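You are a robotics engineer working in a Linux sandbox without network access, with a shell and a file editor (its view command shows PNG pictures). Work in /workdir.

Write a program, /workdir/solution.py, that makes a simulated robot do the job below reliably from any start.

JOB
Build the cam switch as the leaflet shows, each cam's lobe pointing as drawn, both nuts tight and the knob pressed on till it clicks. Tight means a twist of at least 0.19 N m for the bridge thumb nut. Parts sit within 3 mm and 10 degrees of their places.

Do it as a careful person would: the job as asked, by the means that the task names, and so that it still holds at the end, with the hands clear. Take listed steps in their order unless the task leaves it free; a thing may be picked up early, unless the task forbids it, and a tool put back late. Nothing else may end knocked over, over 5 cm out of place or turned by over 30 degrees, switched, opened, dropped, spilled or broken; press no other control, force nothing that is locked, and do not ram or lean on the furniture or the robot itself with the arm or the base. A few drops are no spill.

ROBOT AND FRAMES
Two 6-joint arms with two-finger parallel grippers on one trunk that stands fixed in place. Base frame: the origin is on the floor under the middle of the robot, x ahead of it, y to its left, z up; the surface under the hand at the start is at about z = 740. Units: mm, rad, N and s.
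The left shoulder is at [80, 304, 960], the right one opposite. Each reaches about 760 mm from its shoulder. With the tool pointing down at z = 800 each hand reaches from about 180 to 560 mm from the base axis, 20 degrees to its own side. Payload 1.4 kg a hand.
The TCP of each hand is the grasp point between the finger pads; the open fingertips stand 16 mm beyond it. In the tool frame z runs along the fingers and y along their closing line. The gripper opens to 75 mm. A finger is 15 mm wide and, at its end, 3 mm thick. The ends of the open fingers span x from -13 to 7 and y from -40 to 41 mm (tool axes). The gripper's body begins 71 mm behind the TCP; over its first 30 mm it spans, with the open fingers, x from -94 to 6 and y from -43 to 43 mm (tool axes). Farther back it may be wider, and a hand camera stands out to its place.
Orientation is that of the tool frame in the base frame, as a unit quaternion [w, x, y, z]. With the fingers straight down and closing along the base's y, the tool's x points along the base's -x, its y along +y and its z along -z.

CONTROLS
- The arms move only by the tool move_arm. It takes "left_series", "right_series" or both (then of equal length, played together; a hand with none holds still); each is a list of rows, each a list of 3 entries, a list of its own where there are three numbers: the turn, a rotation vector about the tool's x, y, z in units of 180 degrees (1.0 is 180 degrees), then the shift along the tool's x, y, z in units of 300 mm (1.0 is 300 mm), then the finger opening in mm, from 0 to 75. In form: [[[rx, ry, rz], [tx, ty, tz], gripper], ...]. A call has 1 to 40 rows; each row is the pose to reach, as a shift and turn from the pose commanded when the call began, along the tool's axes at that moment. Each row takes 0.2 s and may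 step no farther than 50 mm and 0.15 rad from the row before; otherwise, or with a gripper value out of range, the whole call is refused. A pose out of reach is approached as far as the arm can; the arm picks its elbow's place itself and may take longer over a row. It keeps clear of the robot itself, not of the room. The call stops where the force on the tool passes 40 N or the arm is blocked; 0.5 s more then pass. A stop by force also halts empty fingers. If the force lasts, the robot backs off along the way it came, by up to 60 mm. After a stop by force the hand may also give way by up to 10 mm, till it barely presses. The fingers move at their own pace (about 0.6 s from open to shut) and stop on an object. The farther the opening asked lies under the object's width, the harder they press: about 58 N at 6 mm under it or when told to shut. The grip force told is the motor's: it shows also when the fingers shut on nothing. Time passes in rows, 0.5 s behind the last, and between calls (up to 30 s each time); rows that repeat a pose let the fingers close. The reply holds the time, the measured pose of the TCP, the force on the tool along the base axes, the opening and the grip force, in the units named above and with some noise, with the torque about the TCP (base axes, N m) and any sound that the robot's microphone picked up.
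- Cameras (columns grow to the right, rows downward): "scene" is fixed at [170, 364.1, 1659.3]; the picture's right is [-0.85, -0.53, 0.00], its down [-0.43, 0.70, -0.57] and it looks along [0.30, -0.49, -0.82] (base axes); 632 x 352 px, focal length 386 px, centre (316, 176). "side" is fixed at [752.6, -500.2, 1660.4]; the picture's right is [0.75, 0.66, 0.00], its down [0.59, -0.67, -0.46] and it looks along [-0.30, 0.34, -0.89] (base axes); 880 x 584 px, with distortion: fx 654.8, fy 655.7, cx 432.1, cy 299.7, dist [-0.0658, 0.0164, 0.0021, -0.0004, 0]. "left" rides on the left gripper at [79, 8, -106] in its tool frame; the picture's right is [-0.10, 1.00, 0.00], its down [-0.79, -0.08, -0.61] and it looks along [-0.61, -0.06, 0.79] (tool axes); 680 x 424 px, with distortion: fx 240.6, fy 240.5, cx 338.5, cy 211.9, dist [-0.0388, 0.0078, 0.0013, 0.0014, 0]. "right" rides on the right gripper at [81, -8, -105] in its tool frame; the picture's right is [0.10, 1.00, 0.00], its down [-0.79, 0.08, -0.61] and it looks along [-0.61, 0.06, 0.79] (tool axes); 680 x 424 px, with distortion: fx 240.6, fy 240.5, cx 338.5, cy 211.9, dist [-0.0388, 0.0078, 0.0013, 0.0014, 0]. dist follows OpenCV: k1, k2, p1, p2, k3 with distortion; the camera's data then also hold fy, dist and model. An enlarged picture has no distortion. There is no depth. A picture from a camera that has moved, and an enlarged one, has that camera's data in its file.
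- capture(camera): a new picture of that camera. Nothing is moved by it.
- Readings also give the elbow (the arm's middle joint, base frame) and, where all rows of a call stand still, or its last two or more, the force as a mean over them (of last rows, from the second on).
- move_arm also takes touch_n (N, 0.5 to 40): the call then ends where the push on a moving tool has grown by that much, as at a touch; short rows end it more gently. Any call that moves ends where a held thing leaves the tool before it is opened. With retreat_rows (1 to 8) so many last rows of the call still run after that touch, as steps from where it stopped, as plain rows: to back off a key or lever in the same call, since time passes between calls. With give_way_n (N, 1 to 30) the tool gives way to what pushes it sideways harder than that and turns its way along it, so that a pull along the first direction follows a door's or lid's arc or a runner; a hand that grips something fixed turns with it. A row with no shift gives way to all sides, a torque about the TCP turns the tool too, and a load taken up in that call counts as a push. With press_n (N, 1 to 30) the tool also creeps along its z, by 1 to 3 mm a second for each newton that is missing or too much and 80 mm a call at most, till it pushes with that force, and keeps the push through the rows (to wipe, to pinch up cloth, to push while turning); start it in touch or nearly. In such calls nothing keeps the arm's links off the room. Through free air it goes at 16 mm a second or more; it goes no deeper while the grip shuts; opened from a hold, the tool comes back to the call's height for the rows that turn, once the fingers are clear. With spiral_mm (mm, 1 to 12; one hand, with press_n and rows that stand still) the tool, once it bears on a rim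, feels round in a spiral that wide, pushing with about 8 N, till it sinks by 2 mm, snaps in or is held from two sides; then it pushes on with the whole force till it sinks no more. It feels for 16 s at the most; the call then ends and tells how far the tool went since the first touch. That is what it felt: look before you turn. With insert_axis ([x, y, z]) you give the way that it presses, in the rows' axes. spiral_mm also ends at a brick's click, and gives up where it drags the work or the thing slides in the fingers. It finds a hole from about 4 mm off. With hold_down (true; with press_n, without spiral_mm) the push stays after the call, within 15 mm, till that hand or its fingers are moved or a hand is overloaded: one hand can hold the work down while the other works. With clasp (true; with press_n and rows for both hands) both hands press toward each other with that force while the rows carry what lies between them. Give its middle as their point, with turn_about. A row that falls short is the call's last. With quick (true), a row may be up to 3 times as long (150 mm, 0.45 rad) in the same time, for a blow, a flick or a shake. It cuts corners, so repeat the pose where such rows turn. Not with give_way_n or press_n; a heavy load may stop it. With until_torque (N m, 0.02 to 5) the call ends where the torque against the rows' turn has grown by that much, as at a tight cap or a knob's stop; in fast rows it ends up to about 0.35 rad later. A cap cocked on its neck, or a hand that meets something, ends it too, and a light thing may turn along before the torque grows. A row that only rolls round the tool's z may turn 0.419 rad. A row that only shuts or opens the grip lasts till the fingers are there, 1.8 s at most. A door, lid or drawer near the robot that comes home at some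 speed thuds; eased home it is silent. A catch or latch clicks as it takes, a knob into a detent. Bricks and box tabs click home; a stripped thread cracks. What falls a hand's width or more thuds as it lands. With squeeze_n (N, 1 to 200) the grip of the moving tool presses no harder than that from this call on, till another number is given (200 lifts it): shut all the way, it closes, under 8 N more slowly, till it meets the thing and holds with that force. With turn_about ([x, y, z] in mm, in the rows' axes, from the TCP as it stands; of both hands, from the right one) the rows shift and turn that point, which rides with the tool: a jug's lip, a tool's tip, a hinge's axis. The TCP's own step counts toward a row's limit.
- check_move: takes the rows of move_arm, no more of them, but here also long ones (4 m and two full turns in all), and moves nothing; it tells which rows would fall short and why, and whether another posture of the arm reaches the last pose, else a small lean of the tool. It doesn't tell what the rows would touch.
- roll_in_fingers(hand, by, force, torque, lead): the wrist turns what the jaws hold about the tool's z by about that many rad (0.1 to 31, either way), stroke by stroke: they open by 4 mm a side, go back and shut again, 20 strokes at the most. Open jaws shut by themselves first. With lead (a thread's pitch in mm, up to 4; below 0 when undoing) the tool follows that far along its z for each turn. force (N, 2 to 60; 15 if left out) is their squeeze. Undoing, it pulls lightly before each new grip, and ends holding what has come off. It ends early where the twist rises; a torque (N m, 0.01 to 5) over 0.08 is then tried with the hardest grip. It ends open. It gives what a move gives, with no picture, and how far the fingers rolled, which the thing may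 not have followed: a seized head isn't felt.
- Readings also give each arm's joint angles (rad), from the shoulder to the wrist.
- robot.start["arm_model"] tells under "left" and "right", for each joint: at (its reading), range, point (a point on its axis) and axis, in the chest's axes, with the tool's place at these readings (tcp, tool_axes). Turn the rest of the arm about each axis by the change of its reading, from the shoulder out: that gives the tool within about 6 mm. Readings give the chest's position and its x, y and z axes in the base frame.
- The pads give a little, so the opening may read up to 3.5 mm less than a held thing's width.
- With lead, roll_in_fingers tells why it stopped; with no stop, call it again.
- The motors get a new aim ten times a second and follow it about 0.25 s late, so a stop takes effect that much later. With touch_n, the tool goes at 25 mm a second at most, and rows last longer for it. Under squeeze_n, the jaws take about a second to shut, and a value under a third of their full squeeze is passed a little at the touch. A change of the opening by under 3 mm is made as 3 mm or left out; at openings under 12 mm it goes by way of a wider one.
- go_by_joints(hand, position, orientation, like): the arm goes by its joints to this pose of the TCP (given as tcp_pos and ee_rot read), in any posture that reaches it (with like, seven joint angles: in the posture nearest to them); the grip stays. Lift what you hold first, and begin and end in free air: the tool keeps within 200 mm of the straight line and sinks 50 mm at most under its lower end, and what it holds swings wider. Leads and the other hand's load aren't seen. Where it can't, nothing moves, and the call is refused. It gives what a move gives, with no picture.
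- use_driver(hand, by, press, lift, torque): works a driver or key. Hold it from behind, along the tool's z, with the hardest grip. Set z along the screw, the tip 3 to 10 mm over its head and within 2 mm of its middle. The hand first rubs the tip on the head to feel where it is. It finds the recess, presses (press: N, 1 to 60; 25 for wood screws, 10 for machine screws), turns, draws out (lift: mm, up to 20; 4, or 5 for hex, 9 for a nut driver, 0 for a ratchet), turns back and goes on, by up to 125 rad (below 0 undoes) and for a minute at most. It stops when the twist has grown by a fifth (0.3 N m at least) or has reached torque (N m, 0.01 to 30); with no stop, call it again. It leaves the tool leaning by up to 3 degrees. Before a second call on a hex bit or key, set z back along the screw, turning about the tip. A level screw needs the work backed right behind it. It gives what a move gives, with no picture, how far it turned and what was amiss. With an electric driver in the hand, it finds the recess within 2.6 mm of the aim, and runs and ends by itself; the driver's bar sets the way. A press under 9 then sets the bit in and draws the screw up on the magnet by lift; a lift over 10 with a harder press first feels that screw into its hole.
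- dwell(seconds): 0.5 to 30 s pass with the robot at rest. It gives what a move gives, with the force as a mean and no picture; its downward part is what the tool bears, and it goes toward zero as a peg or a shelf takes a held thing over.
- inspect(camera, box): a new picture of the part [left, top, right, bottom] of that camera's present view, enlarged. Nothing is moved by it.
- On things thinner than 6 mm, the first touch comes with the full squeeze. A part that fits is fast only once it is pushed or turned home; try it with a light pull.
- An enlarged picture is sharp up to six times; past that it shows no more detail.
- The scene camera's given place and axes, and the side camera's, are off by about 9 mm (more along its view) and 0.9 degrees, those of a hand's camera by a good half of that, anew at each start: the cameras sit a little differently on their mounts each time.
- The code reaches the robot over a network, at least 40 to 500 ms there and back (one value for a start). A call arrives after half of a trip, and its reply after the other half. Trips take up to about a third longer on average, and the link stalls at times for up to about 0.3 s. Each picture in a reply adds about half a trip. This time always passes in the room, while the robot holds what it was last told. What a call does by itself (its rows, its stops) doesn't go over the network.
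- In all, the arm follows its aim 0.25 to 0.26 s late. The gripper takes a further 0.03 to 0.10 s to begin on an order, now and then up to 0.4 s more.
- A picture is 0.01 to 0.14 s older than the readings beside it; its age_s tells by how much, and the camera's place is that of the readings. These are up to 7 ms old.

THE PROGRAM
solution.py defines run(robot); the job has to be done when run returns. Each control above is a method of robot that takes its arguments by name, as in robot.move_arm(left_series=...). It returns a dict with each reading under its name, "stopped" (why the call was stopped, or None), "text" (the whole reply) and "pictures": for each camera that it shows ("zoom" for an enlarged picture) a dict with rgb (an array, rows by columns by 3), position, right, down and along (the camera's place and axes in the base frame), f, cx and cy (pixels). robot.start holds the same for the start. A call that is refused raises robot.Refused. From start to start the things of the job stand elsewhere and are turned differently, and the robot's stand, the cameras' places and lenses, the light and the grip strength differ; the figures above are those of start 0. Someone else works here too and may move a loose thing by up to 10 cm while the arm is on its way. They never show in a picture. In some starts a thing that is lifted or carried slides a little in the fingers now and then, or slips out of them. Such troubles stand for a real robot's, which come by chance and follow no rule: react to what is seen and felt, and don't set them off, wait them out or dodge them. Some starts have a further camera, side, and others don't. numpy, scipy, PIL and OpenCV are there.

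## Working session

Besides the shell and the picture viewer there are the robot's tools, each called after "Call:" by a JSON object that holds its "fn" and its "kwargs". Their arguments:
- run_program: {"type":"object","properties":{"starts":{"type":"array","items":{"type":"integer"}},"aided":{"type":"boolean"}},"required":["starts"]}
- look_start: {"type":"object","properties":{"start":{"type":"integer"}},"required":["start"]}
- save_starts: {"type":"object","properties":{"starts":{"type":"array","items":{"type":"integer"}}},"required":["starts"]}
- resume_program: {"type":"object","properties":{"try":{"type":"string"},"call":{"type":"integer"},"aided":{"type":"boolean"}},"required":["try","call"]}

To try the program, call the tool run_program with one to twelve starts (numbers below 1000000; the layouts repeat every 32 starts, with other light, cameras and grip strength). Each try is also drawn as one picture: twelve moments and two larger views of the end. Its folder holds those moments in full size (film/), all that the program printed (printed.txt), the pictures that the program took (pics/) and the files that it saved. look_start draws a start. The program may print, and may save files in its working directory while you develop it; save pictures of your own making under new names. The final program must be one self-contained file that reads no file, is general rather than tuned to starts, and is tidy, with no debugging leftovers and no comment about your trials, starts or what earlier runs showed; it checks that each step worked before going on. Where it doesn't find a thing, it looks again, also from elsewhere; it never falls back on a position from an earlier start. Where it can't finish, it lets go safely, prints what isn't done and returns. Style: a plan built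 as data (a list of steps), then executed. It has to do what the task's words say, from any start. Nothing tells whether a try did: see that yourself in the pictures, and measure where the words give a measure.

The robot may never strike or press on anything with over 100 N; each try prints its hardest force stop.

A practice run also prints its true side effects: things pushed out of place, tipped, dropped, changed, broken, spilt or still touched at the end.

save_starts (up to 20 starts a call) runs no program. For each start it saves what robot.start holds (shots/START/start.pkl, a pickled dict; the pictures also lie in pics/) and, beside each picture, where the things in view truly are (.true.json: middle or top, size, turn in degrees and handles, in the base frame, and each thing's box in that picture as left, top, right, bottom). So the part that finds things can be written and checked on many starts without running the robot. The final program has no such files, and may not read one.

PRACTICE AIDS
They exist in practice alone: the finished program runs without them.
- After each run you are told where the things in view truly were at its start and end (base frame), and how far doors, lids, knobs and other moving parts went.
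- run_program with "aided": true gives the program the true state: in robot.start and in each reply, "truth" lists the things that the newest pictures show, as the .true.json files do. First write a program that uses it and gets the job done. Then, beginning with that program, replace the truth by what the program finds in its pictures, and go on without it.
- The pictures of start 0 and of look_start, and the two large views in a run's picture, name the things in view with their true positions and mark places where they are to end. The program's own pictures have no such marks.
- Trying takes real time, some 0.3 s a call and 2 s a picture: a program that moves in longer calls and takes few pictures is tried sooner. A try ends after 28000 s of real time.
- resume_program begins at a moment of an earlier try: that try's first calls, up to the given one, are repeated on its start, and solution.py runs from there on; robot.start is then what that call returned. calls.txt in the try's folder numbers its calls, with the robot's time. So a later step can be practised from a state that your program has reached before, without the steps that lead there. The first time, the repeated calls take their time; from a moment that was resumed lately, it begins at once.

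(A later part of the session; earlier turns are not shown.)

View /workdir/shots/0/pics/000_side.png

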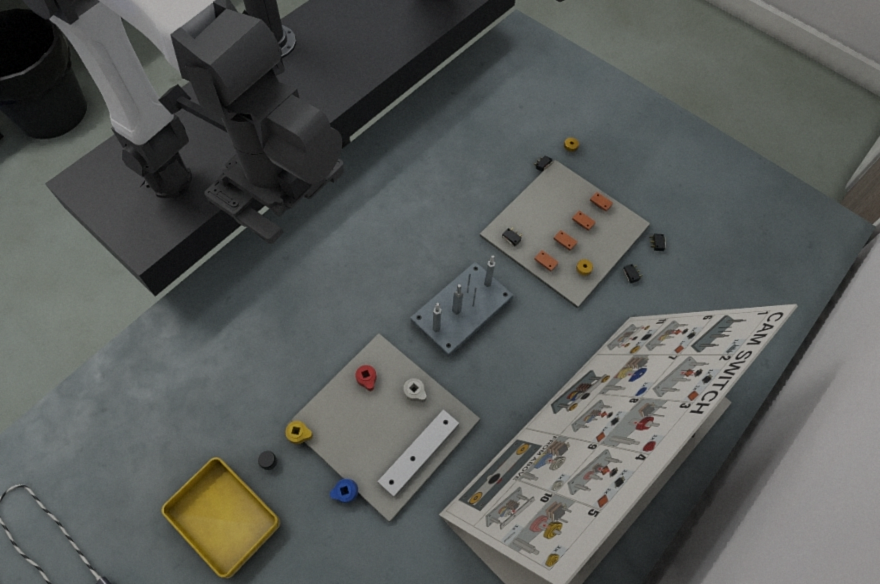

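```bash
cd /workdir; python3 -c "
from PIL import Image
for k in range(2):
    M=Image.new('RGB',(632*3,352*4))
    for i in range(12):
        M.paste(Image.open(f'shots/{k*12+i}/pics/000_scene.png'),((i%3)*632,(i//3)*352))
    M.save(f'v/scene{k}.png')
M=Image.new('RGB',(880*2,584*2))
for i in range(4):
    M.paste(Image.open(f'shots/{i+1}/pics/000_side.png'),((i%2)*880,(i//2)*584))
M.save(f'v/side.png')
import json
for s in range(32):
    for c in ['scene','side']:
        d=json.load(open(f'shots/{s}/pics/000_{c}.json')); print(s,c,d['position'],d['along'],d['f'],Image.open(f'shots/{s}/pics/000_{c}.png').size, end=' | ')
    d=json.load(open(f'shots/{s}/pics/000_left.json')); print(d['f'],Image.open(f'shots/{s}/pics/000_left.png').size)
"
```

```text
0 scene [170.0, 364.1, 1659.3] [0.3008, -0.4861, -0.8205] 386.1 (632, 352) | 0 side [752.6, -500.2, 1660.4] [-0.3021, 0.342, -0.8898] 654.8 (880, 584) | 240.6 (680, 424)
1 scene [186.4, -734.8, 1856.4] [0.2528, 0.5431, -0.8007] 483.6 (632, 352) | 1 side [443.5, 818.4, 1355.4] [0.0771, -0.8121, -0.5785] 621.6 (880, 584) | 240.6 (680, 424)
2 scene [525.4, -549.8, 1503.4] [-0.0778, 0.6074, -0.7906] 409.9 (632, 352) | 2 side [-296.7, -834.9, 2008.0] [0.4384, 0.5443, -0.7153] 744.3 (880, 584) | 240.6 (680, 424)
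3 scene [378.7, 662.0, 1570.4] [0.1105, -0.6088, -0.7856] 353.6 (632, 352) | 3 side [525.8, -487.1, 1569.7] [-0.1042, 0.5283, -0.8426] 668.6 (880, 584) | 240.6 (680, 424)
4 scene [194.0, -1023.3, 1731.0] [0.2167, 0.7013, -0.6791] 483.6 (632, 352) | 4 side [819.5, -655.0, 1555.7] [-0.3326, 0.5629, -0.7567] 707.6 (880, 584) | 240.6 (680, 424)
5 scene [441.5, 778.9, 1463.6] [0.0345, -0.7098, -0.7036] 372.3 (632, 352) | 5 side [-14.6, 1167.5, 2052.8] [0.2593, -0.6384, -0.7247] 744.3 (880, 584) | 240.6 (680, 424)
6 scene [218.2, -574.3, 1623.6] [0.2883, 0.4413, -0.8498] 483.6 (632, 352) | 6 side [413.1, 747.0, 1916.0] [0.015, -0.5982, -0.8012] 734.7 (880, 584) | 240.6 (680, 424)
7 scene [564.2, -802.4, 1429.8] [-0.1341, 0.7987, -0.5866] 483.6 (632, 352) | 7 side [327.9, 799.5, 1448.0] [0.2588, -0.6974, -0.6684] 632.5 (880, 584) | 240.6 (680, 424)
8 scene [351.4, 910.6, 1868.0] [0.0755, -0.617, -0.7833] 480.2 (632, 352) | 8 side [-91.6, -583.7, 1821.9] [0.4149, 0.4965, -0.7625] 744.3 (880, 584) | 240.6 (680, 424)
9 scene [757.8, -605.2, 1532.7] [-0.338, 0.508, -0.7923] 380.2 (632, 352) | 9 side [105.3, 257.4, 2097.7] [0.2552, -0.2429, -0.9359] 744.3 (880, 584) | 240.6 (680, 424)
10 scene [773.5, -473.2, 1553.2] [-0.3125, 0.4932, -0.8119] 380.1 (632, 352) | 10 side [349.1, 846.4, 1387.8] [0.2512, -0.7409, -0.6228] 611.3 (880, 584) | 240.6 (680, 424)
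11 scene [811.7, -574.9, 1511.2] [-0.3671, 0.5085, -0.7789] 396.7 (632, 352) | 11 side [262.6, 32.6, 1802.4] [0.1809, 0.0106, -0.9835] 707.6 (880, 584) | 240.6 (680, 424)
12 scene [276.5, -627.4, 1395.4] [0.2395, 0.732, -0.6378] 442.4 (632, 352) | 12 side [649.1, 827.0, 1395.2] [-0.1776, -0.7353, -0.654] 586.3 (880, 584) | 240.6 (680, 424)
13 scene [679.2, -573.5, 1482.5] [-0.2433, 0.6144, -0.7505] 398.5 (632, 352) | 13 side [234.6, 251.1, 1766.8] [0.2794, -0.2142, -0.936] 744.3 (880, 584) | 240.6 (680, 424)
14 scene [458.3, -566.2, 1359.5] [0.0093, 0.7762, -0.6304] 398.9 (632, 352) | 14 side [263.1, 687.7, 1607.5] [0.2195, -0.532, -0.8178] 572.6 (880, 584) | 240.6 (680, 424)
15 scene [809.2, -499.4, 1566.4] [-0.3872, 0.4242, -0.8186] 414.4 (632, 352) | 15 side [-709.6, 1003.7, 1476.7] [0.6942, -0.62, -0.3657] 744.3 (880, 584) | 240.6 (680, 424)
16 scene [769.0, -360.2, 1581.0] [-0.3387, 0.4084, -0.8476] 396.1 (632, 352) | 16 side [21.8, -560.6, 1848.0] [0.3423, 0.511, -0.7885] 744.3 (880, 584) | 240.6 (680, 424)
17 scene [645.0, -447.0, 1605.9] [-0.2174, 0.424, -0.8792] 417.9 (632, 352) | 17 side [137.8, -635.2, 1879.9] [0.2606, 0.524, -0.8109] 744.3 (880, 584) | 240.6 (680, 424)
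18 scene [742.8, 588.4, 1511.2] [-0.2347, -0.6566, -0.7168] 363.8 (632, 352) | 18 side [-117.7, -578.7, 1346.6] [0.6502, 0.5508, -0.5232] 718.5 (880, 584) | 240.6 (680, 424)
19 scene [373.2, 762.8, 1476.6] [0.1196, -0.6945, -0.7094] 358.8 (632, 352) | 19 side [562.3, -673.6, 1365.7] [-0.162, 0.7525, -0.6383] 611.5 (880, 584) | 240.6 (680, 424)
20 scene [603.5, 780.2, 1424.3] [-0.1173, -0.7804, -0.6142] 411.4 (632, 352) | 20 side [199.9, 187.5, 1803.6] [0.1721, -0.2139, -0.9616] 524.8 (880, 584) | 240.6 (680, 424)
21 scene [445.3, -512.5, 1614.4] [0.0181, 0.4658, -0.8847] 442.5 (632, 352) | 21 side [76.2, 404.7, 1614.9] [0.3455, -0.4158, -0.8413] 583.2 (880, 584) | 240.6 (680, 424)
22 scene [180.7, -456.4, 1653.0] [0.3111, 0.3618, -0.8788] 477.7 (632, 352) | 22 side [166.9, 408.4, 1653.7] [0.3005, -0.4772, -0.8258] 706.3 (880, 584) | 240.6 (680, 424)
23 scene [602.8, -641.6, 1358.6] [-0.1729, 0.7527, -0.6352] 396.9 (632, 352) | 23 side [210.1, 56.8, 1754.3] [0.2765, 0.0502, -0.9597] 703.4 (880, 584) | 240.6 (680, 424)
24 scene [446.8, 770.0, 1505.4] [0.0177, -0.6787, -0.7342] 361.3 (632, 352) | 24 side [-133.5, 748.4, 1090.9] [0.6551, -0.7105, -0.257] 742.2 (880, 584) | 240.6 (680, 424)
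25 scene [674.1, -750.1, 1482.2] [-0.2301, 0.6195, -0.7505] 391.4 (632, 352) | 25 side [158.1, 116.9, 1789.9] [0.3416, -0.1406, -0.9293] 633.1 (880, 584) | 240.6 (680, 424)
26 scene [662.5, 760.0, 1496.4] [-0.2501, -0.6347, -0.7312] 376.4 (632, 352) | 26 side [-84.2, -574.2, 1847.7] [0.4233, 0.4852, -0.7651] 744.3 (880, 584) | 240.6 (680, 424)
27 scene [739.0, 566.1, 1520.2] [-0.2299, -0.6555, -0.7193] 357.0 (632, 352) | 27 side [-131.2, -619.2, 1381.6] [0.6111, 0.522, -0.595] 744.3 (880, 584) | 240.6 (680, 424)
28 scene [761.0, -518.4, 1622.9] [-0.3081, 0.4045, -0.861] 376.4 (632, 352) | 28 side [268.1, 216.1, 1815.4] [0.1491, -0.2598, -0.9541] 672.6 (880, 584) | 240.6 (680, 424)
29 scene [485.1, 740.7, 1409.6] [0.0016, -0.7741, -0.633] 383.3 (632, 352) | 29 side [271.4, 151.9, 1769.3] [0.2337, -0.2176, -0.9477] 660.4 (880, 584) | 240.6 (680, 424)
30 scene [722.7, -757.6, 1878.3] [-0.2022, 0.4882, -0.849] 483.6 (632, 352) | 30 side [140.9, 437.4, 1656.3] [0.3252, -0.4986, -0.8035] 706.6 (880, 584) | 240.6 (680, 424)
31 scene [507.0, 563.3, 1572.4] [-0.0073, -0.6412, -0.7674] 336.1 (632, 352) | 31 side [86.9, -848.0, 1825.4] [0.2846, 0.5662, -0.7735] 744.3 (880, 584) | 240.6 (680, 424)
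```

View /workdir/v/scene0.png

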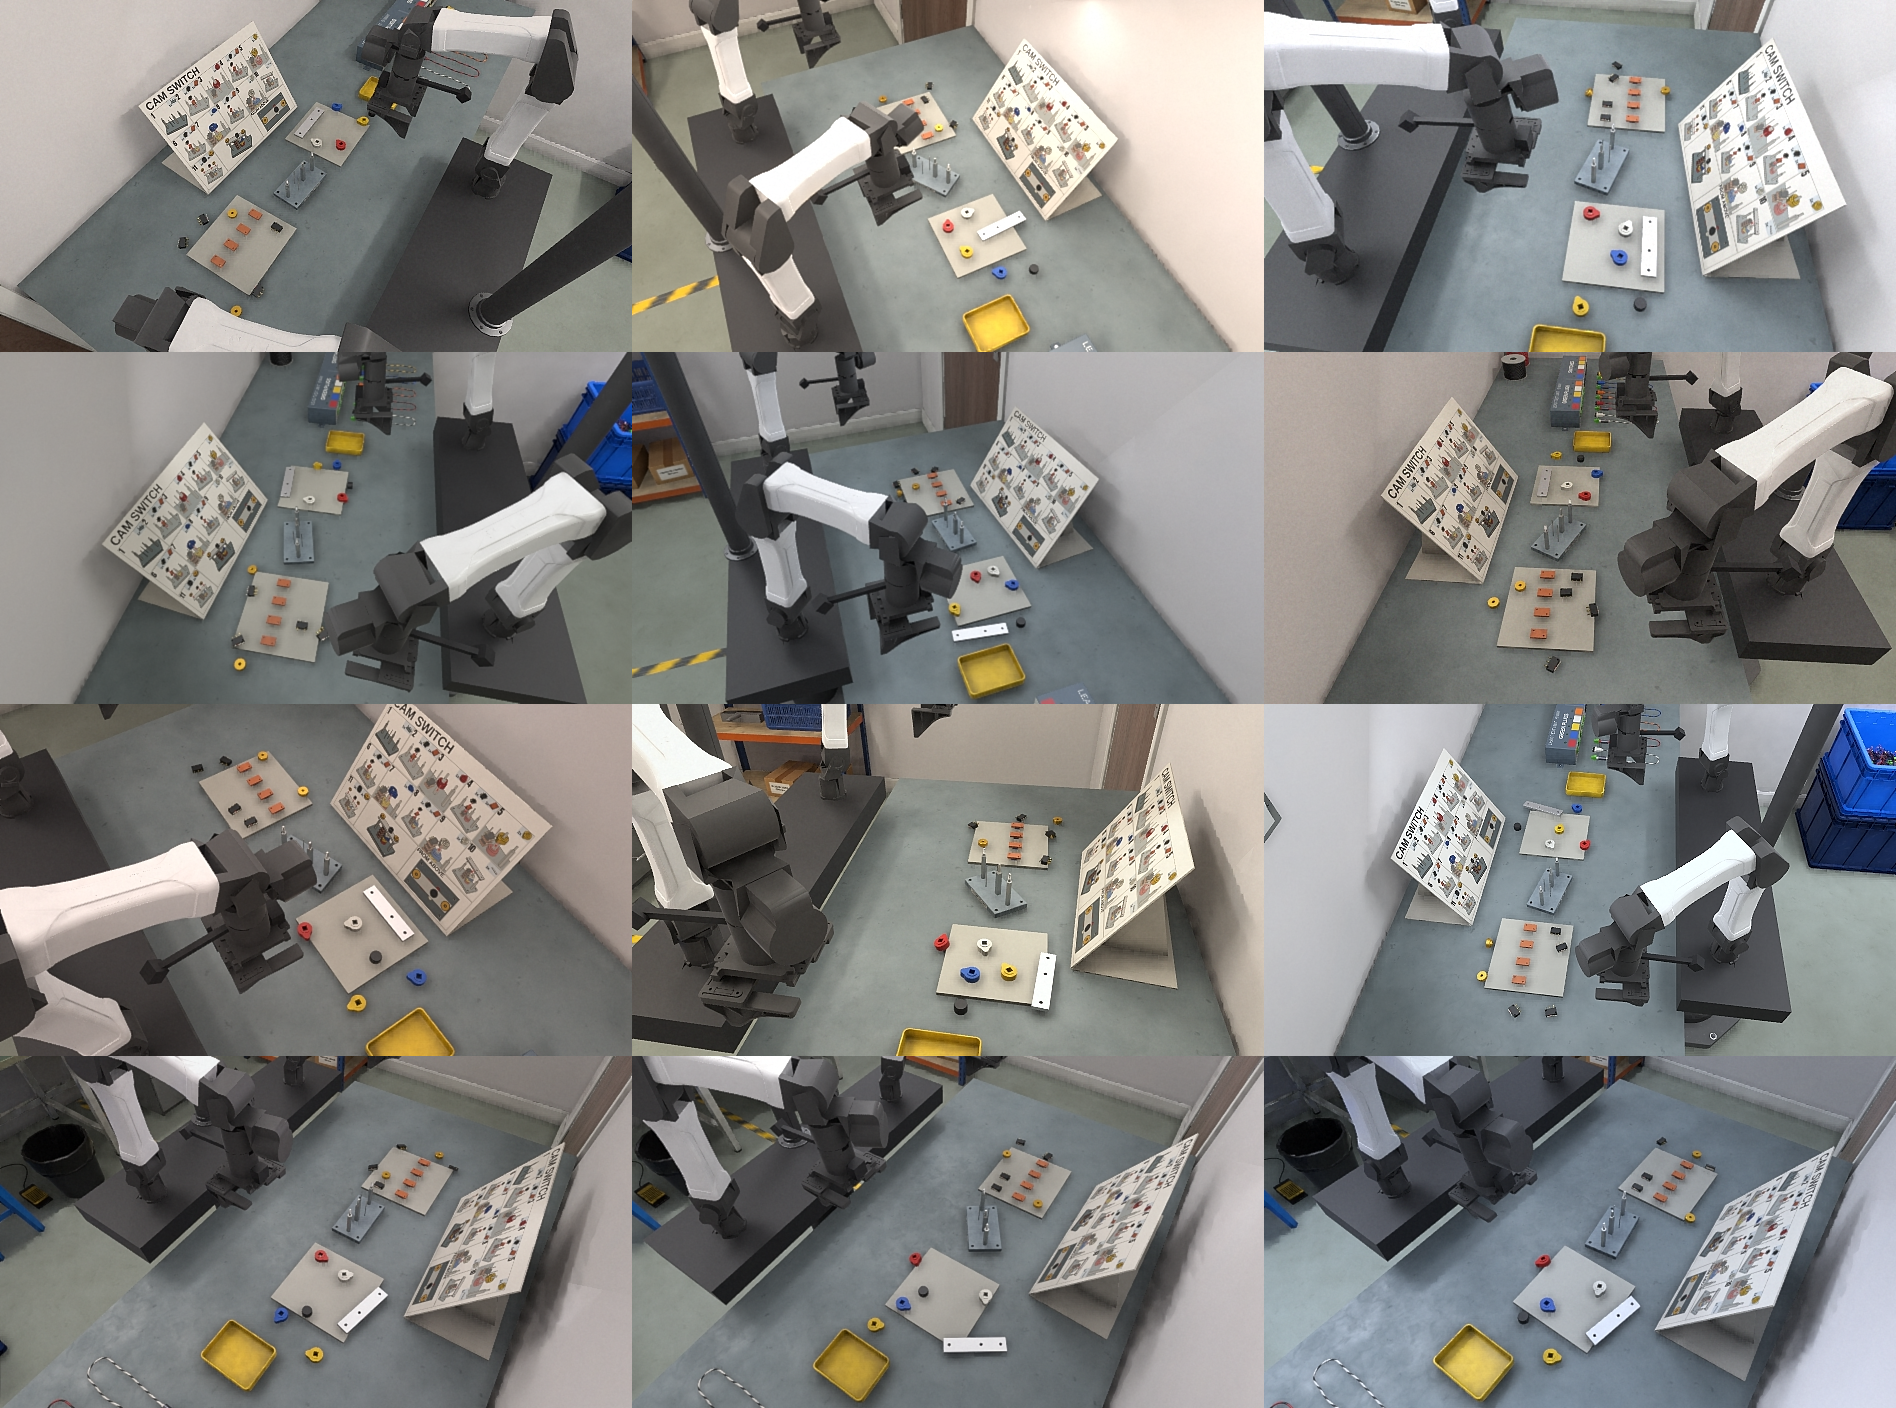

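View /workdir/v/side.png

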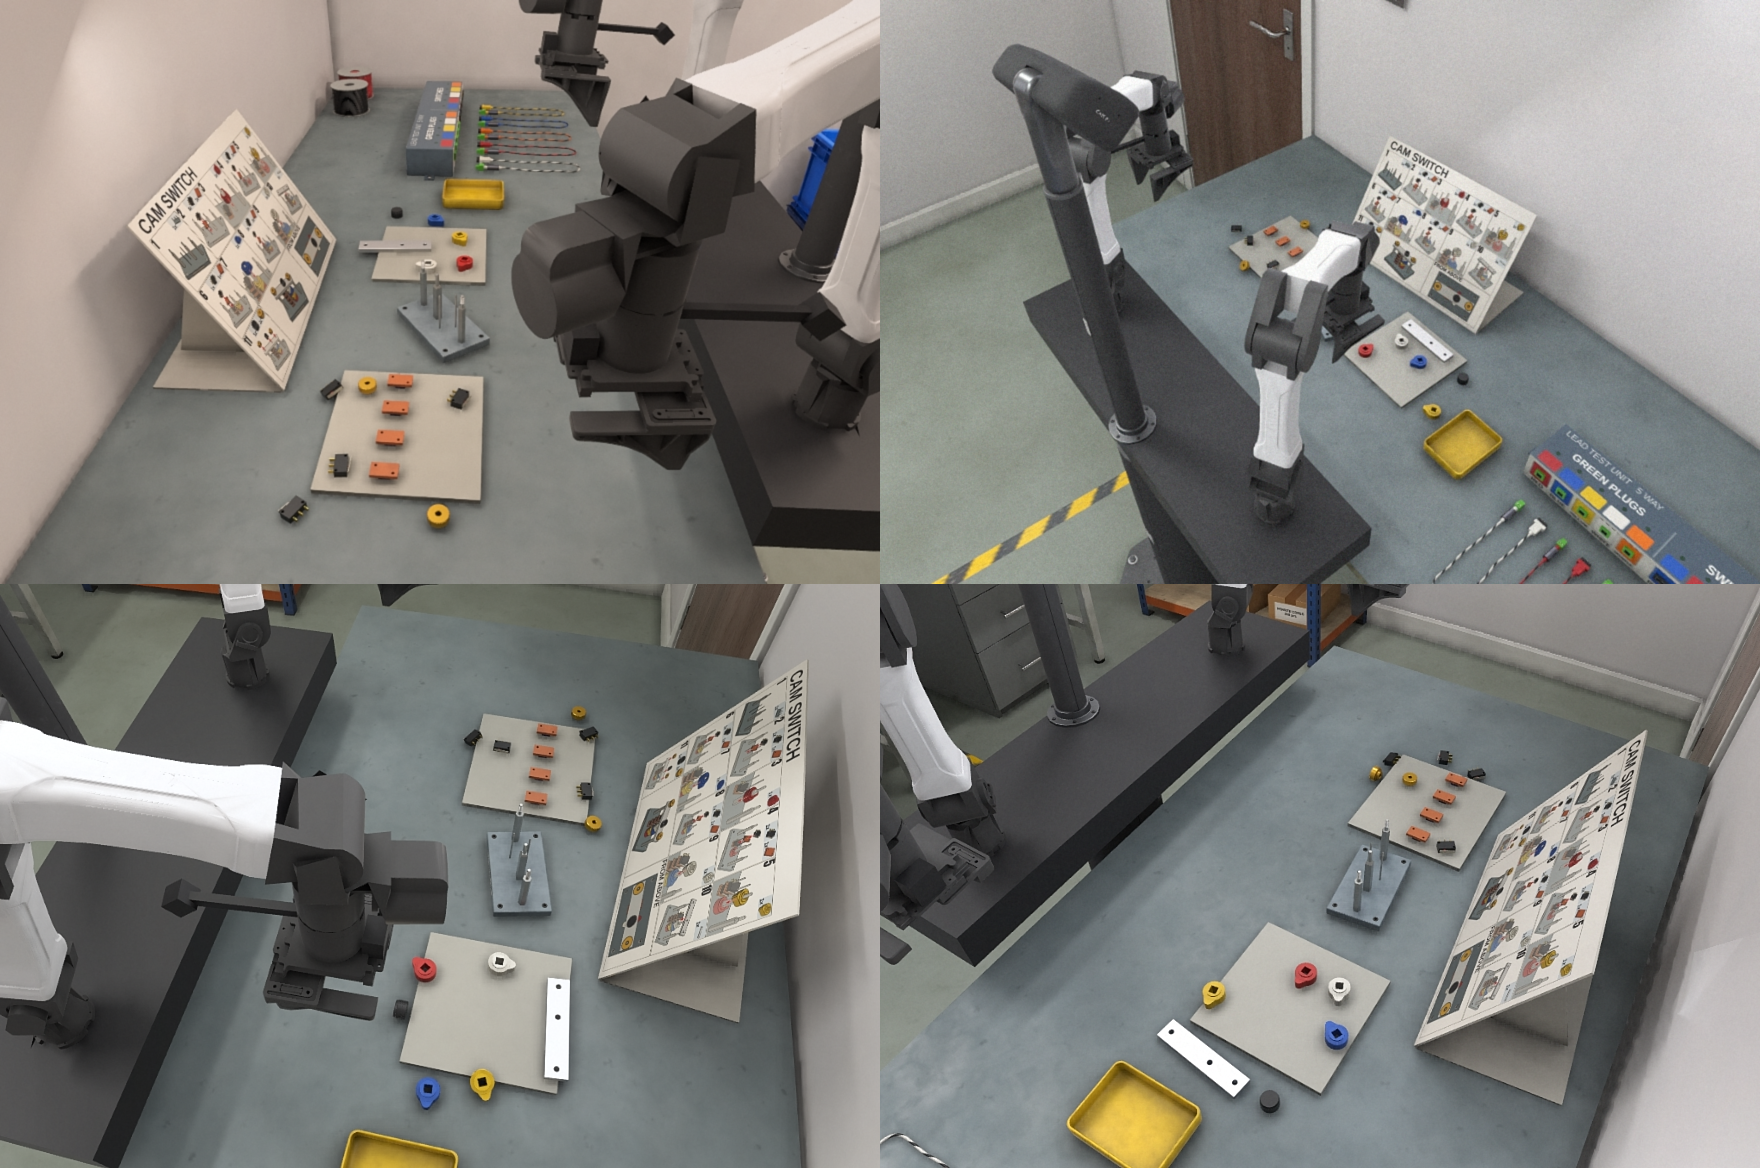

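```bash
cd /workdir; cat > dev/ex_base.py <<'E'
import numpy as np, cv2, pickle, time
from scipy.spatial.transform import Rotation as Rot
from PIL import Image
np.set_printoptions(precision=2,suppress=True,linewidth=200)
def q2R(q): return Rot.from_quat([q[1],q[2],q[3],q[0]]).as_matrix()
def R2q(R):
    q=Rot.from_matrix(R).as_quat(); return [q[3],q[0],q[1],q[2]]
DOWN=np.diag([-1.,1,-1])
def Rz(a): return Rot.from_euler('z',a,degrees=True).as_matrix()
def Ry(a): return Rot.from_euler('y',a,degrees=True).as_matrix()
def Rx(a): return Rot.from_euler('x',a,degrees=True).as_matrix()
class Arm:
    def __init__(s,robot,side):
        s.r=robot; s.side=side; s.last=robot.start
        s.p=np.array(robot.start[side+'_tcp_pos'],float); s.R=q2R(robot.start[side+'_ee_rot']); s.g=75
    def meas(s): return np.array(s.last[s.side+'_tcp_pos'],float), q2R(s.last[s.side+'_ee_rot'])
    def go(s,p,R=None,g=None,step=40,rstep=0.13,hold=0,**kw):
        R=s.R if R is None else R; g=s.g if g is None else g
        p=np.array(p,float)
        t=s.R.T@(p-s.p); rv=Rot.from_matrix(s.R.T@R).as_rotvec()
        n=int(max(1,np.ceil(np.linalg.norm(t)/step),np.ceil(np.linalg.norm(rv)/rstep)))
        rows=[[list(rv*k/n/np.pi),list(t*k/n/300),g] for k in range(1,n+1)]
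        rows+=[rows[-1]]*hold
        s.last=s.r.move_arm(**{s.side+'_series':rows},**kw)
        s.p=p; s.R=R; s.g=g
        pm,Rm=s.meas()
        print(s.side,'t',s.last['clock'],'cmd',p,'err',pm-p,'rerr',np.degrees(Rot.from_matrix(Rm@R.T).as_rotvec()),'F',s.last[s.side+'_force'],'w',s.last[s.side+'_gripper_width'],'stop',s.last['stopped'],list(s.last.get('pictures',{})))
        return s.last
def strip(r): return r
E
cat dev/ex_base.py > solution.py; cat >> solution.py <<'E'
def run(robot):
    A=Arm(robot,'right')
    r=robot.inspect(camera='scene',box=[130,10,310,200])
    print(r['text']); z=r['pictures']['zoom']; print({k:(v if k!='rgb' else v.shape) for k,v in z.items()})
    r=A.go([480,-100,960],Ry(-25)@DOWN)
    print(r['text'])
    r=robot.capture(camera='right')
    print(r['text'])
    for b in ([200,100,480,300],[200,100,340,200],[340,100,480,200],[200,200,340,300],[340,200,480,300]):
        r=robot.inspect(camera='right',box=b)
        z=r['pictures']['zoom']; print({k:(v if k!='rgb' else v.shape) for k,v in z.items()})
E
```

```text
(no output)
```

Call:
{"fn": "run_program", "kwargs": {"starts": [0]}}

```text
start 0: the program ran to its end; ended at 5 s after 8 calls; force stops 0; side effects: none; picture: runs/003_start0/film.png
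truly, at the start (base frame, mm): cam switch base middle [502.0, -123.0, 789.0], turned -94.0 degrees; fibre barrier middle [550.0, 183.0, 757.0], turned -90.0 degrees; lever switch middle [665.0, 189.0, 745.0], turned 38.0 degrees; red cam middle [474.0, -306.0, 756.0], turned -25.0 degrees; fibre barrier middle [550.0, 131.0, 757.0], turned -90.0 degrees; lever switch middle [665.0, 109.0, 745.0], turned -117.0 degrees; yellow cam middle [460.0, -427.0, 756.0], turned 31.0 degrees; fibre barrier middle [550.0, 79.0, 757.0], turned -90.0 degrees; lever switch middle [424.0, 190.0, 747.0], turned 0.0 degrees; blue cam middle [562.0, -442.0, 752.0], turned -124.0 degrees; fibre barrier middle [550.0, 27.0, 757.0], turned -90.0 degrees; lever switch middle [480.0, 28.0, 753.0], turned -90.0 degrees; white cam middle [541.0, -273.0, 756.0], turned 0.0 degrees; switch bridge middle [603.0, -335.0, 752.0], turned -90.0 degrees; bridge thumb nut middle [437.0, 256.0, 747.0], turned -125.0 degrees; bridge thumb nut middle [603.0, 58.0, 755.0], turned 118.0 degrees
truly, at the end (base frame, mm): cam switch base middle [502.0, -123.0, 789.0], turned -94.0 degrees; fibre barrier middle [550.0, 183.0, 757.0], turned -90.0 degrees; lever switch middle [665.0, 189.0, 745.0], turned 38.0 degrees; red cam middle [474.0, -306.0, 756.0], turned -25.0 degrees; fibre barrier middle [550.0, 131.0, 757.0], turned -90.0 degrees; lever switch middle [665.0, 109.0, 745.0], turned -117.0 degrees; yellow cam middle [460.0, -427.0, 756.0], turned 31.0 degrees; fibre barrier middle [550.0, 79.0, 757.0], turned -90.0 degrees; lever switch middle [424.0, 190.0, 747.0], turned 0.0 degrees; blue cam middle [562.0, -442.0, 752.0], turned -124.0 degrees; fibre barrier middle [550.0, 27.0, 757.0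], turned -90.0 degrees; lever switch middle [480.0, 28.0, 753.0], turned -90.0 degrees; white cam middle [541.0, -273.0, 756.0], turned 0.0 degrees; switch bridge middle [603.0, -335.0, 752.0], turned -90.0 degrees; bridge thumb nut middle [437.0, 256.0, 747.0], turned -125.0 degrees; bridge thumb nut middle [603.0, 58.0, 755.0], turned 118.0 degrees
1.85 times; it has an f, cx and cy of its own
{'position': array([ 170. ,  364.1, 1659.3]), 'right': array([-0.85, -0.53,  0.  ]), 'down': array([-0.43,  0.7 , -0.57]), 'along': array([ 0.3 , -0.49, -0.82]), 'f': 715.3, 'cx': 493.9, 'cy': 307.5, 'age_s': 0.122, 'rgb': (352, 632, 3)}
right t 2.6 cmd [ 480. -100.  960.] err [-8.5 -5.  -1.2] rerr [0.03 1.82 0.94] F [-9.3, -6.3, -4.1] w 75.0 stop None []
clock: 2.6
left_tcp_pos: [311.0, 366.3, 960.4]
left_ee_rot: [-0.011, -0.005, 1.0, 0.002]
left_force: [0.1, -0.5, 0.7]
left_ft_torque: [-0.04, 0.03, -0.01]
left_gripper_width: 75.0
left_grasp_force: 0.0
left_joint angles: [-0.218, 0.138, 0.0, 1.759, 1.265, 1.58, -0.206]
left_elbow: [114.9, 311.9, 1220.9]
right_tcp_pos: [471.5, -105.0, 958.8]
right_ee_rot: [0.201, -0.008, 0.98, 0.002]
right_force: [-9.3, -6.3, -4.1]
right_ft_torque: [-0.02, 0.12, 0.11]
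right_gripper_width: 75.0
right_grasp_force: 0.1
right_joint angles: [0.466, 0.531, 0.0, 1.239, 1.002, 1.742, 0.419]
right_elbow: [197.1, -230.9, 1188.0]
right joints allow a turn about the tool's z of: [1.571, -2.618]
chest position: [-0.1, 0.1, 960.1]
chest axes: [[1.0, 0.0, 0.0], [0.0, 1.0, 0.0], [0.0, 0.0, 1.0]]
taken
{'position': array([ 356.8, -114.3, 1024.3]), 'right': array([-0.1 ,  0.99, -0.04]), 'down': array([0.48, 0.08, 0.87]), 'along': array([ 0.87,  0.07, -0.48]), 'f': 498.7, 'cx': 337.6, 'cy': 237.7, 'age_s': 0.026, 'rgb': (423, 680, 3)}
{'position': array([ 356.8, -114.2, 1024.3]), 'right': array([-0.1 ,  0.99, -0.04]), 'down': array([0.48, 0.08, 0.87]), 'along': array([ 0.87,  0.07, -0.48]), 'f': 990.7, 'cx': 628.8, 'cy': 472.5, 'age_s': 0.031, 'rgb': (423, 680, 3)}
{'position': array([ 356.9, -114.2, 1024.4]), 'right': array([-0.1 ,  0.99, -0.04]), 'down': array([0.48, 0.08, 0.87]), 'along': array([ 0.87,  0.07, -0.48]), 'f': 994.9, 'cx': 39.0, 'cy': 472.6, 'age_s': 0.035, 'rgb': (423, 680, 3)}
{'position': array([ 356.9, -114.2, 1024.4]), 'right': array([-0.1 ,  0.99, -0.04]), 'down': array([0.48, 0.08, 0.87]), 'along': array([ 0.87,  0.07, -0.48]), 'f': 1001.6, 'cx': 630.4, 'cy': 50.7, 'age_s': 0.017, 'rgb': (423, 680, 3)}
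{'position': array([ 356.9, -114.1, 1024.4]), 'right': array([-0.1 ,  0.99, -0.04]), 'down': array([0.48, 0.08, 0.87]), 'along': array([ 0.87,  0.07, -0.48]), 'f': 1004.1, 'cx': 37.7, 'cy': 50.7, 'age_s': 0.021, 'rgb': (423, 680, 3)}
```

```bash
cd /workdir; ls -R runs/003_start0; cat runs/003_start0/calls.txt; cat runs/003_start0/printed.txt | head -30
```

```text
runs/003_start0:
calls.txt
film
film.png
pics
printed.txt
solution.py

runs/003_start0/film:
00_0s.png
01_0s.png
02_0s.png
03_0s.png
04_0s.png
05_0s.png
06_5s.png
07_5s.png
08_5s.png
09_5s.png
10_5s.png
11_5s.png

runs/003_start0/pics:
000_left.json
000_left.png
000_right.json
000_right.png
000_scene.json
000_scene.png
000_side.json
000_side.png
001_zoom.json
001_zoom.png
003_right.json
003_right.png
004_zoom.json
004_zoom.png
005_zoom.json
005_zoom.png
006_zoom.json
006_zoom.png
007_zoom.json
007_zoom.png
008_zoom.json
008_zoom.png
1 0.2 s inspect
2 2.6 s move_arm
3 2.9 s capture
4 3.2 s inspect
5 3.6 s inspect
6 4.0 s inspect
7 4.3 s inspect
8 4.7 s inspect
1.85 times; it has an f, cx and cy of its own
{'position': array([ 170. ,  364.1, 1659.3]), 'right': array([-0.85, -0.53,  0.  ]), 'down': array([-0.43,  0.7 , -0.57]), 'along': array([ 0.3 , -0.49, -0.82]), 'f': 715.3, 'cx': 493.9, 'cy': 307.5, 'age_s': 0.122, 'rgb': (352, 632, 3)}
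right t 2.6 cmd [ 480. -100.  960.] err [-8.5 -5.  -1.2] rerr [0.03 1.82 0.94] F [-9.3, -6.3, -4.1] w 75.0 stop None []
clock: 2.6
left_tcp_pos: [311.0, 366.3, 960.4]
left_ee_rot: [-0.011, -0.005, 1.0, 0.002]
left_force: [0.1, -0.5, 0.7]
left_ft_torque: [-0.04, 0.03, -0.01]
left_gripper_width: 75.0
left_grasp_force: 0.0
left_joint angles: [-0.218, 0.138, 0.0, 1.759, 1.265, 1.58, -0.206]
left_elbow: [114.9, 311.9, 1220.9]
right_tcp_pos: [471.5, -105.0, 958.8]
right_ee_rot: [0.201, -0.008, 0.98, 0.002]
right_force: [-9.3, -6.3, -4.1]
right_ft_torque: [-0.02, 0.12, 0.11]
right_gripper_width: 75.0
right_grasp_force: 0.1
right_joint angles: [0.466, 0.531, 0.0, 1.239, 1.002, 1.742, 0.419]
right_elbow: [197.1, -230.9, 1188.0]
right joints allow a turn about the tool's z of: [1.571, -2.618]
chest position: [-0.1, 0.1, 960.1]
chest axes: [[1.0, 0.0, 0.0], [0.0, 1.0, 0.0], [0.0, 0.0, 1.0]]
taken
{'position': array([ 356.8, -114.3, 1024.3]), 'right': array([-0.1 ,  0.99, -0.04]), 'down': array([0.48, 0.08, 0.87]), 'along': array([ 0.87,  0.07, -0.48]), 'f': 498.7, 'cx': 337.6, 'cy': 237.7, 'age_s': 0.026, 'rgb': (423, 680, 3)}
{'position': array([ 356.8, -114.2, 1024.3]), 'right': array([-0.1 ,  0.99, -0.04]), 'down': array([0.48, 0.08, 0.87]), 'along': array([ 0.87,  0.07, -0.48]), 'f': 990.7, 'cx': 628.8, 'cy': 472.5, 'age_s': 0.031, 'rgb': (423, 680, 3)}
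{'position': array([ 356.9, -114.2, 1024.4]), 'right': array([-0.1 ,  0.99, -0.04]), 'down': array([0.48, 0.08, 0.87]), 'along': array([ 0.87,  0.07, -0.48]), 'f': 994.9, 'cx': 39.0, 'cy': 472.6, 'age_s': 0.035, 'rgb': (423, 680, 3)}
{'position': array([ 356.9, -114.2, 1024.4]), 'right': array([-0.1 ,  0.99, -0.04]), 'down': array([0.48, 0.08, 0.87]), 'along': array([ 0.87,  0.07, -0.48]), 'f': 1001.6, 'cx': 630.4, 'cy': 50.7, 'age_s': 0.017, 'rgb': (423, 680, 3)}
{'position': array([ 356.9, -114.1, 1024.4]), 'right': array([-0.1 ,  0.99, -0.04]), 'down': array([0.48, 0.08, 0.87]), 'along': array([ 0.87,  0.07, -0.48]), 'f': 1004.1, 'cx': 37.7, 'cy': 50.7, 'age_s': 0.021, 'rgb': (423, 680, 3)}
```

View /workdir/runs/003_start0/pics/003_right.png

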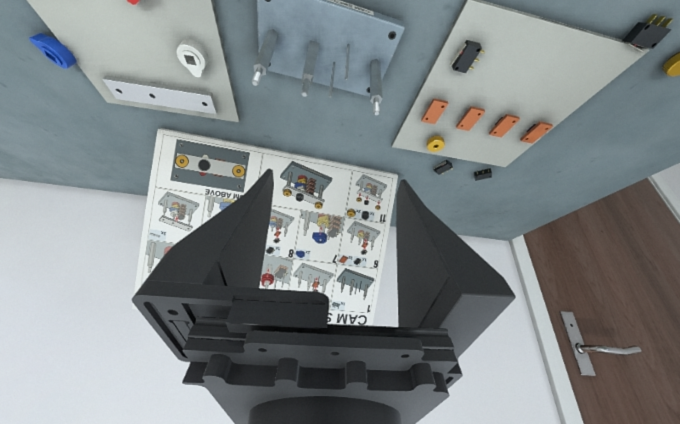

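View /workdir/runs/003_start0/pics/004_zoom.png

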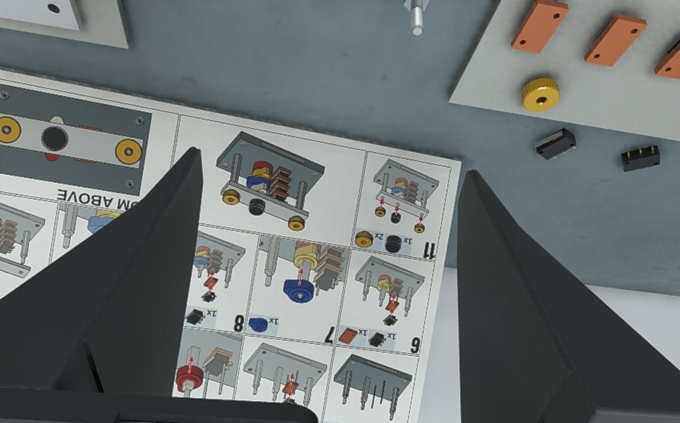

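```bash
cd /workdir; cat dev/ex_base.py > solution.py; cat >> solution.py <<'E'
def run(robot):
    A=Arm(robot,'right')
    r=A.go([560,-110,990],Ry(-62)@DOWN)
    r=robot.capture(camera='right')
    for b in ([170,0,510,212],):
        r=robot.inspect(camera='right',box=b)
    for y in (10,75,140):
        for x in (180,290,400):
            r=robot.inspect(camera='right',box=[x,y,x+120,y+75])
E
```

```text
(no output)
```

Call:
{"fn": "run_program", "kwargs": {"starts": [0]}}

```text
start 0: the program ran to its end; ended at 7 s after 12 calls; force stops 0; side effects: none; picture: runs/004_start0/film.png
truly, at the start (base frame, mm): cam switch base middle [502.0, -123.0, 789.0], turned -94.0 degrees; fibre barrier middle [550.0, 183.0, 757.0], turned -90.0 degrees; lever switch middle [665.0, 189.0, 745.0], turned 38.0 degrees; red cam middle [474.0, -306.0, 756.0], turned -25.0 degrees; fibre barrier middle [550.0, 131.0, 757.0], turned -90.0 degrees; lever switch middle [665.0, 109.0, 745.0], turned -117.0 degrees; yellow cam middle [460.0, -427.0, 756.0], turned 31.0 degrees; fibre barrier middle [550.0, 79.0, 757.0], turned -90.0 degrees; lever switch middle [424.0, 190.0, 747.0], turned 0.0 degrees; blue cam middle [562.0, -442.0, 752.0], turned -124.0 degrees; fibre barrier middle [550.0, 27.0, 757.0], turned -90.0 degrees; lever switch middle [480.0, 28.0, 753.0], turned -90.0 degrees; white cam middle [541.0, -273.0, 756.0], turned 0.0 degrees; switch bridge middle [603.0, -335.0, 752.0], turned -90.0 degrees; bridge thumb nut middle [437.0, 256.0, 747.0], turned -125.0 degrees; bridge thumb nut middle [603.0, 58.0, 755.0], turned 118.0 degrees
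truly, at the end (base frame, mm): cam switch base middle [502.0, -123.0, 789.0], turned -94.0 degrees; fibre barrier middle [550.0, 183.0, 757.0], turned -90.0 degrees; lever switch middle [665.0, 189.0, 745.0], turned 38.0 degrees; red cam middle [474.0, -306.0, 756.0], turned -25.0 degrees; fibre barrier middle [550.0, 131.0, 757.0], turned -90.0 degrees; lever switch middle [665.0, 109.0, 745.0], turned -117.0 degrees; yellow cam middle [460.0, -427.0, 756.0], turned 31.0 degrees; fibre barrier middle [550.0, 79.0, 757.0], turned -90.0 degrees; lever switch middle [424.0, 190.0, 747.0], turned 0.0 degrees; blue cam middle [562.0, -442.0, 752.0], turned -124.0 degrees; fibre barrier middle [550.0, 27.0, 757.0], turned -90.0 degrees; lever switch middle [480.0, 28.0, 753.0], turned -90.0 degrees; white cam middle [541.0, -273.0, 756.0], turned 0.0 degrees; switch bridge middle [603.0, -335.0, 752.0], turned -90.0 degrees; bridge thumb nut middle [437.0, 256.0, 747.0], turned -125.0 degrees; bridge thumb nut middle [603.0, 58.0, 755.0], turned 118.0 degrees
right t 2.5 cmd [ 560. -110.  990.] err [-15.2  -2.9 -18. ] rerr [-0.2   4.61  0.55] F [-7.9, -5.1, -3.3] w 75.0 stop None []
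```

```bash
cd /workdir; cat > dev/mont.py <<'E'
import sys,glob
from PIL import Image, ImageDraw
# usage: mont.py out cols scale rot files...
out,cols,scale,rot=sys.argv[1],int(sys.argv[2]),float(sys.argv[3]),int(sys.argv[4])
fs=sys.argv[5:]
ims=[Image.open(f).convert('RGB').rotate(rot) for f in fs]
ims=[i.resize((int(i.width*scale),int(i.height*scale)),Image.LANCZOS) for i in ims]
w=max(i.width for i in ims);h=max(i.height for i in ims)
M=Image.new('RGB',(w*cols,h*((len(ims)+cols-1)//cols)))
for k,i in enumerate(ims):
    ImageDraw.Draw(i).text((2,2),fs[k].split('/')[-1],fill=(255,0,255))
    M.paste(i,((k%cols)*w,(k//cols)*h))
M.save(out)
E
python3 dev/mont.py v/m.png 3 1 180 $(ls -r runs/004_start0/pics/*zoom.png | head -9)
```

```text
(no output)
```

View /workdir/v/m.png

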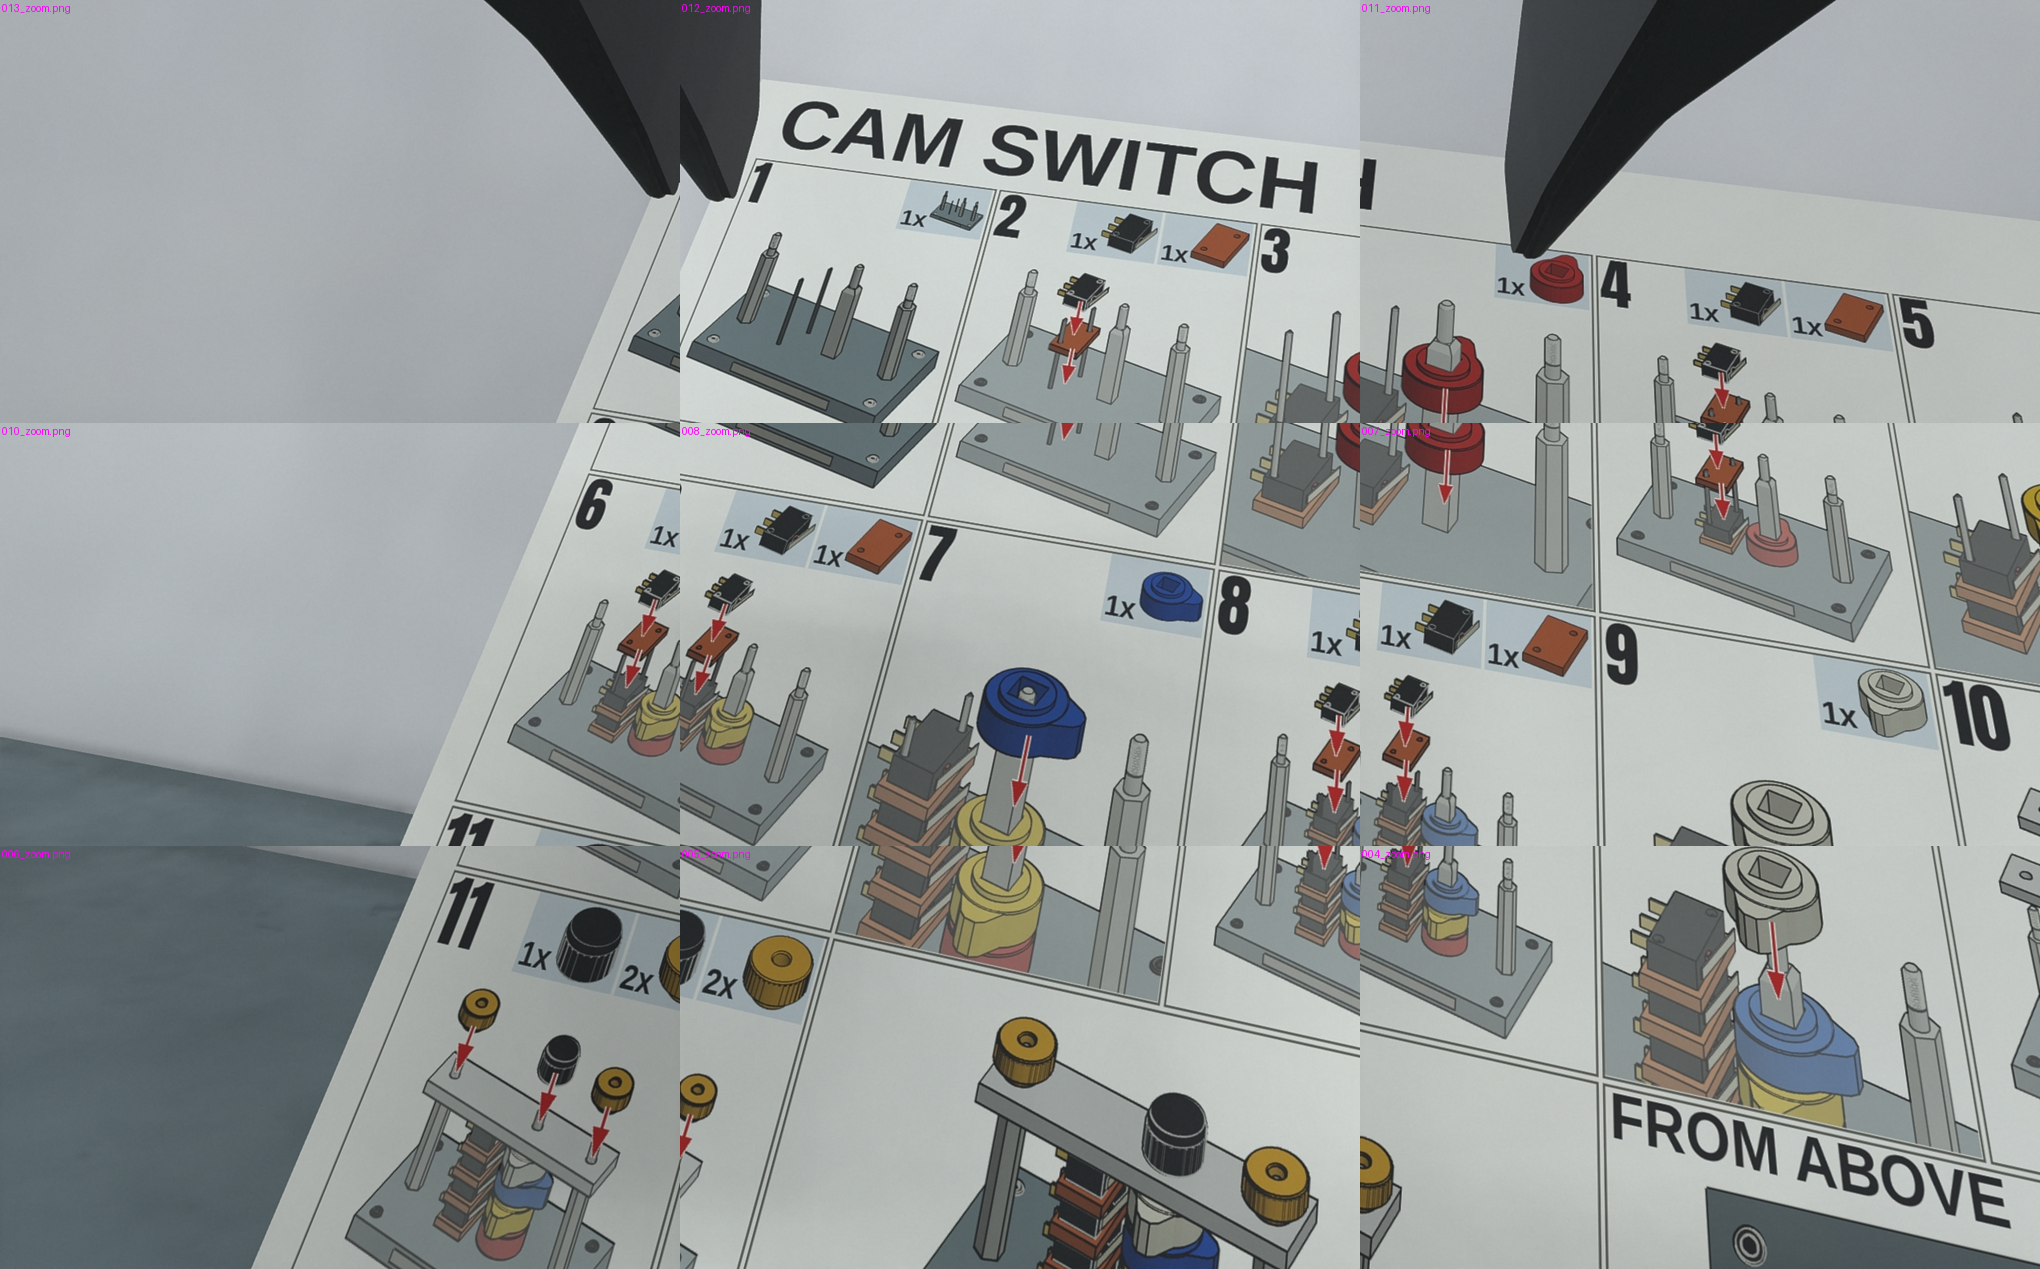

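```bash
cd /workdir; cat dev/ex_base.py > solution.py; cat >> solution.py <<'E'
def run(robot):
    T=robot.start['truth']
    print(type(T), str(T)[:300])
    T=T['things'] if isinstance(T,dict) else T
    y0=min(t['centre'][1] for t in T if t['name']=='fibre barrier')-27
    A=Arm(robot,'right')
    r=A.go([560,-130+y0,1020],Ry(-72)@DOWN)
    r=robot.capture(camera='right')
    for b in ([130,0,470,212],):
        r=robot.inspect(camera='right',box=b)
    for y in (0,62,124):
        for x in (130,235,340):
            r=robot.inspect(camera='right',box=[x,y,x+114,y+71])
E
```

```text
(no output)
```

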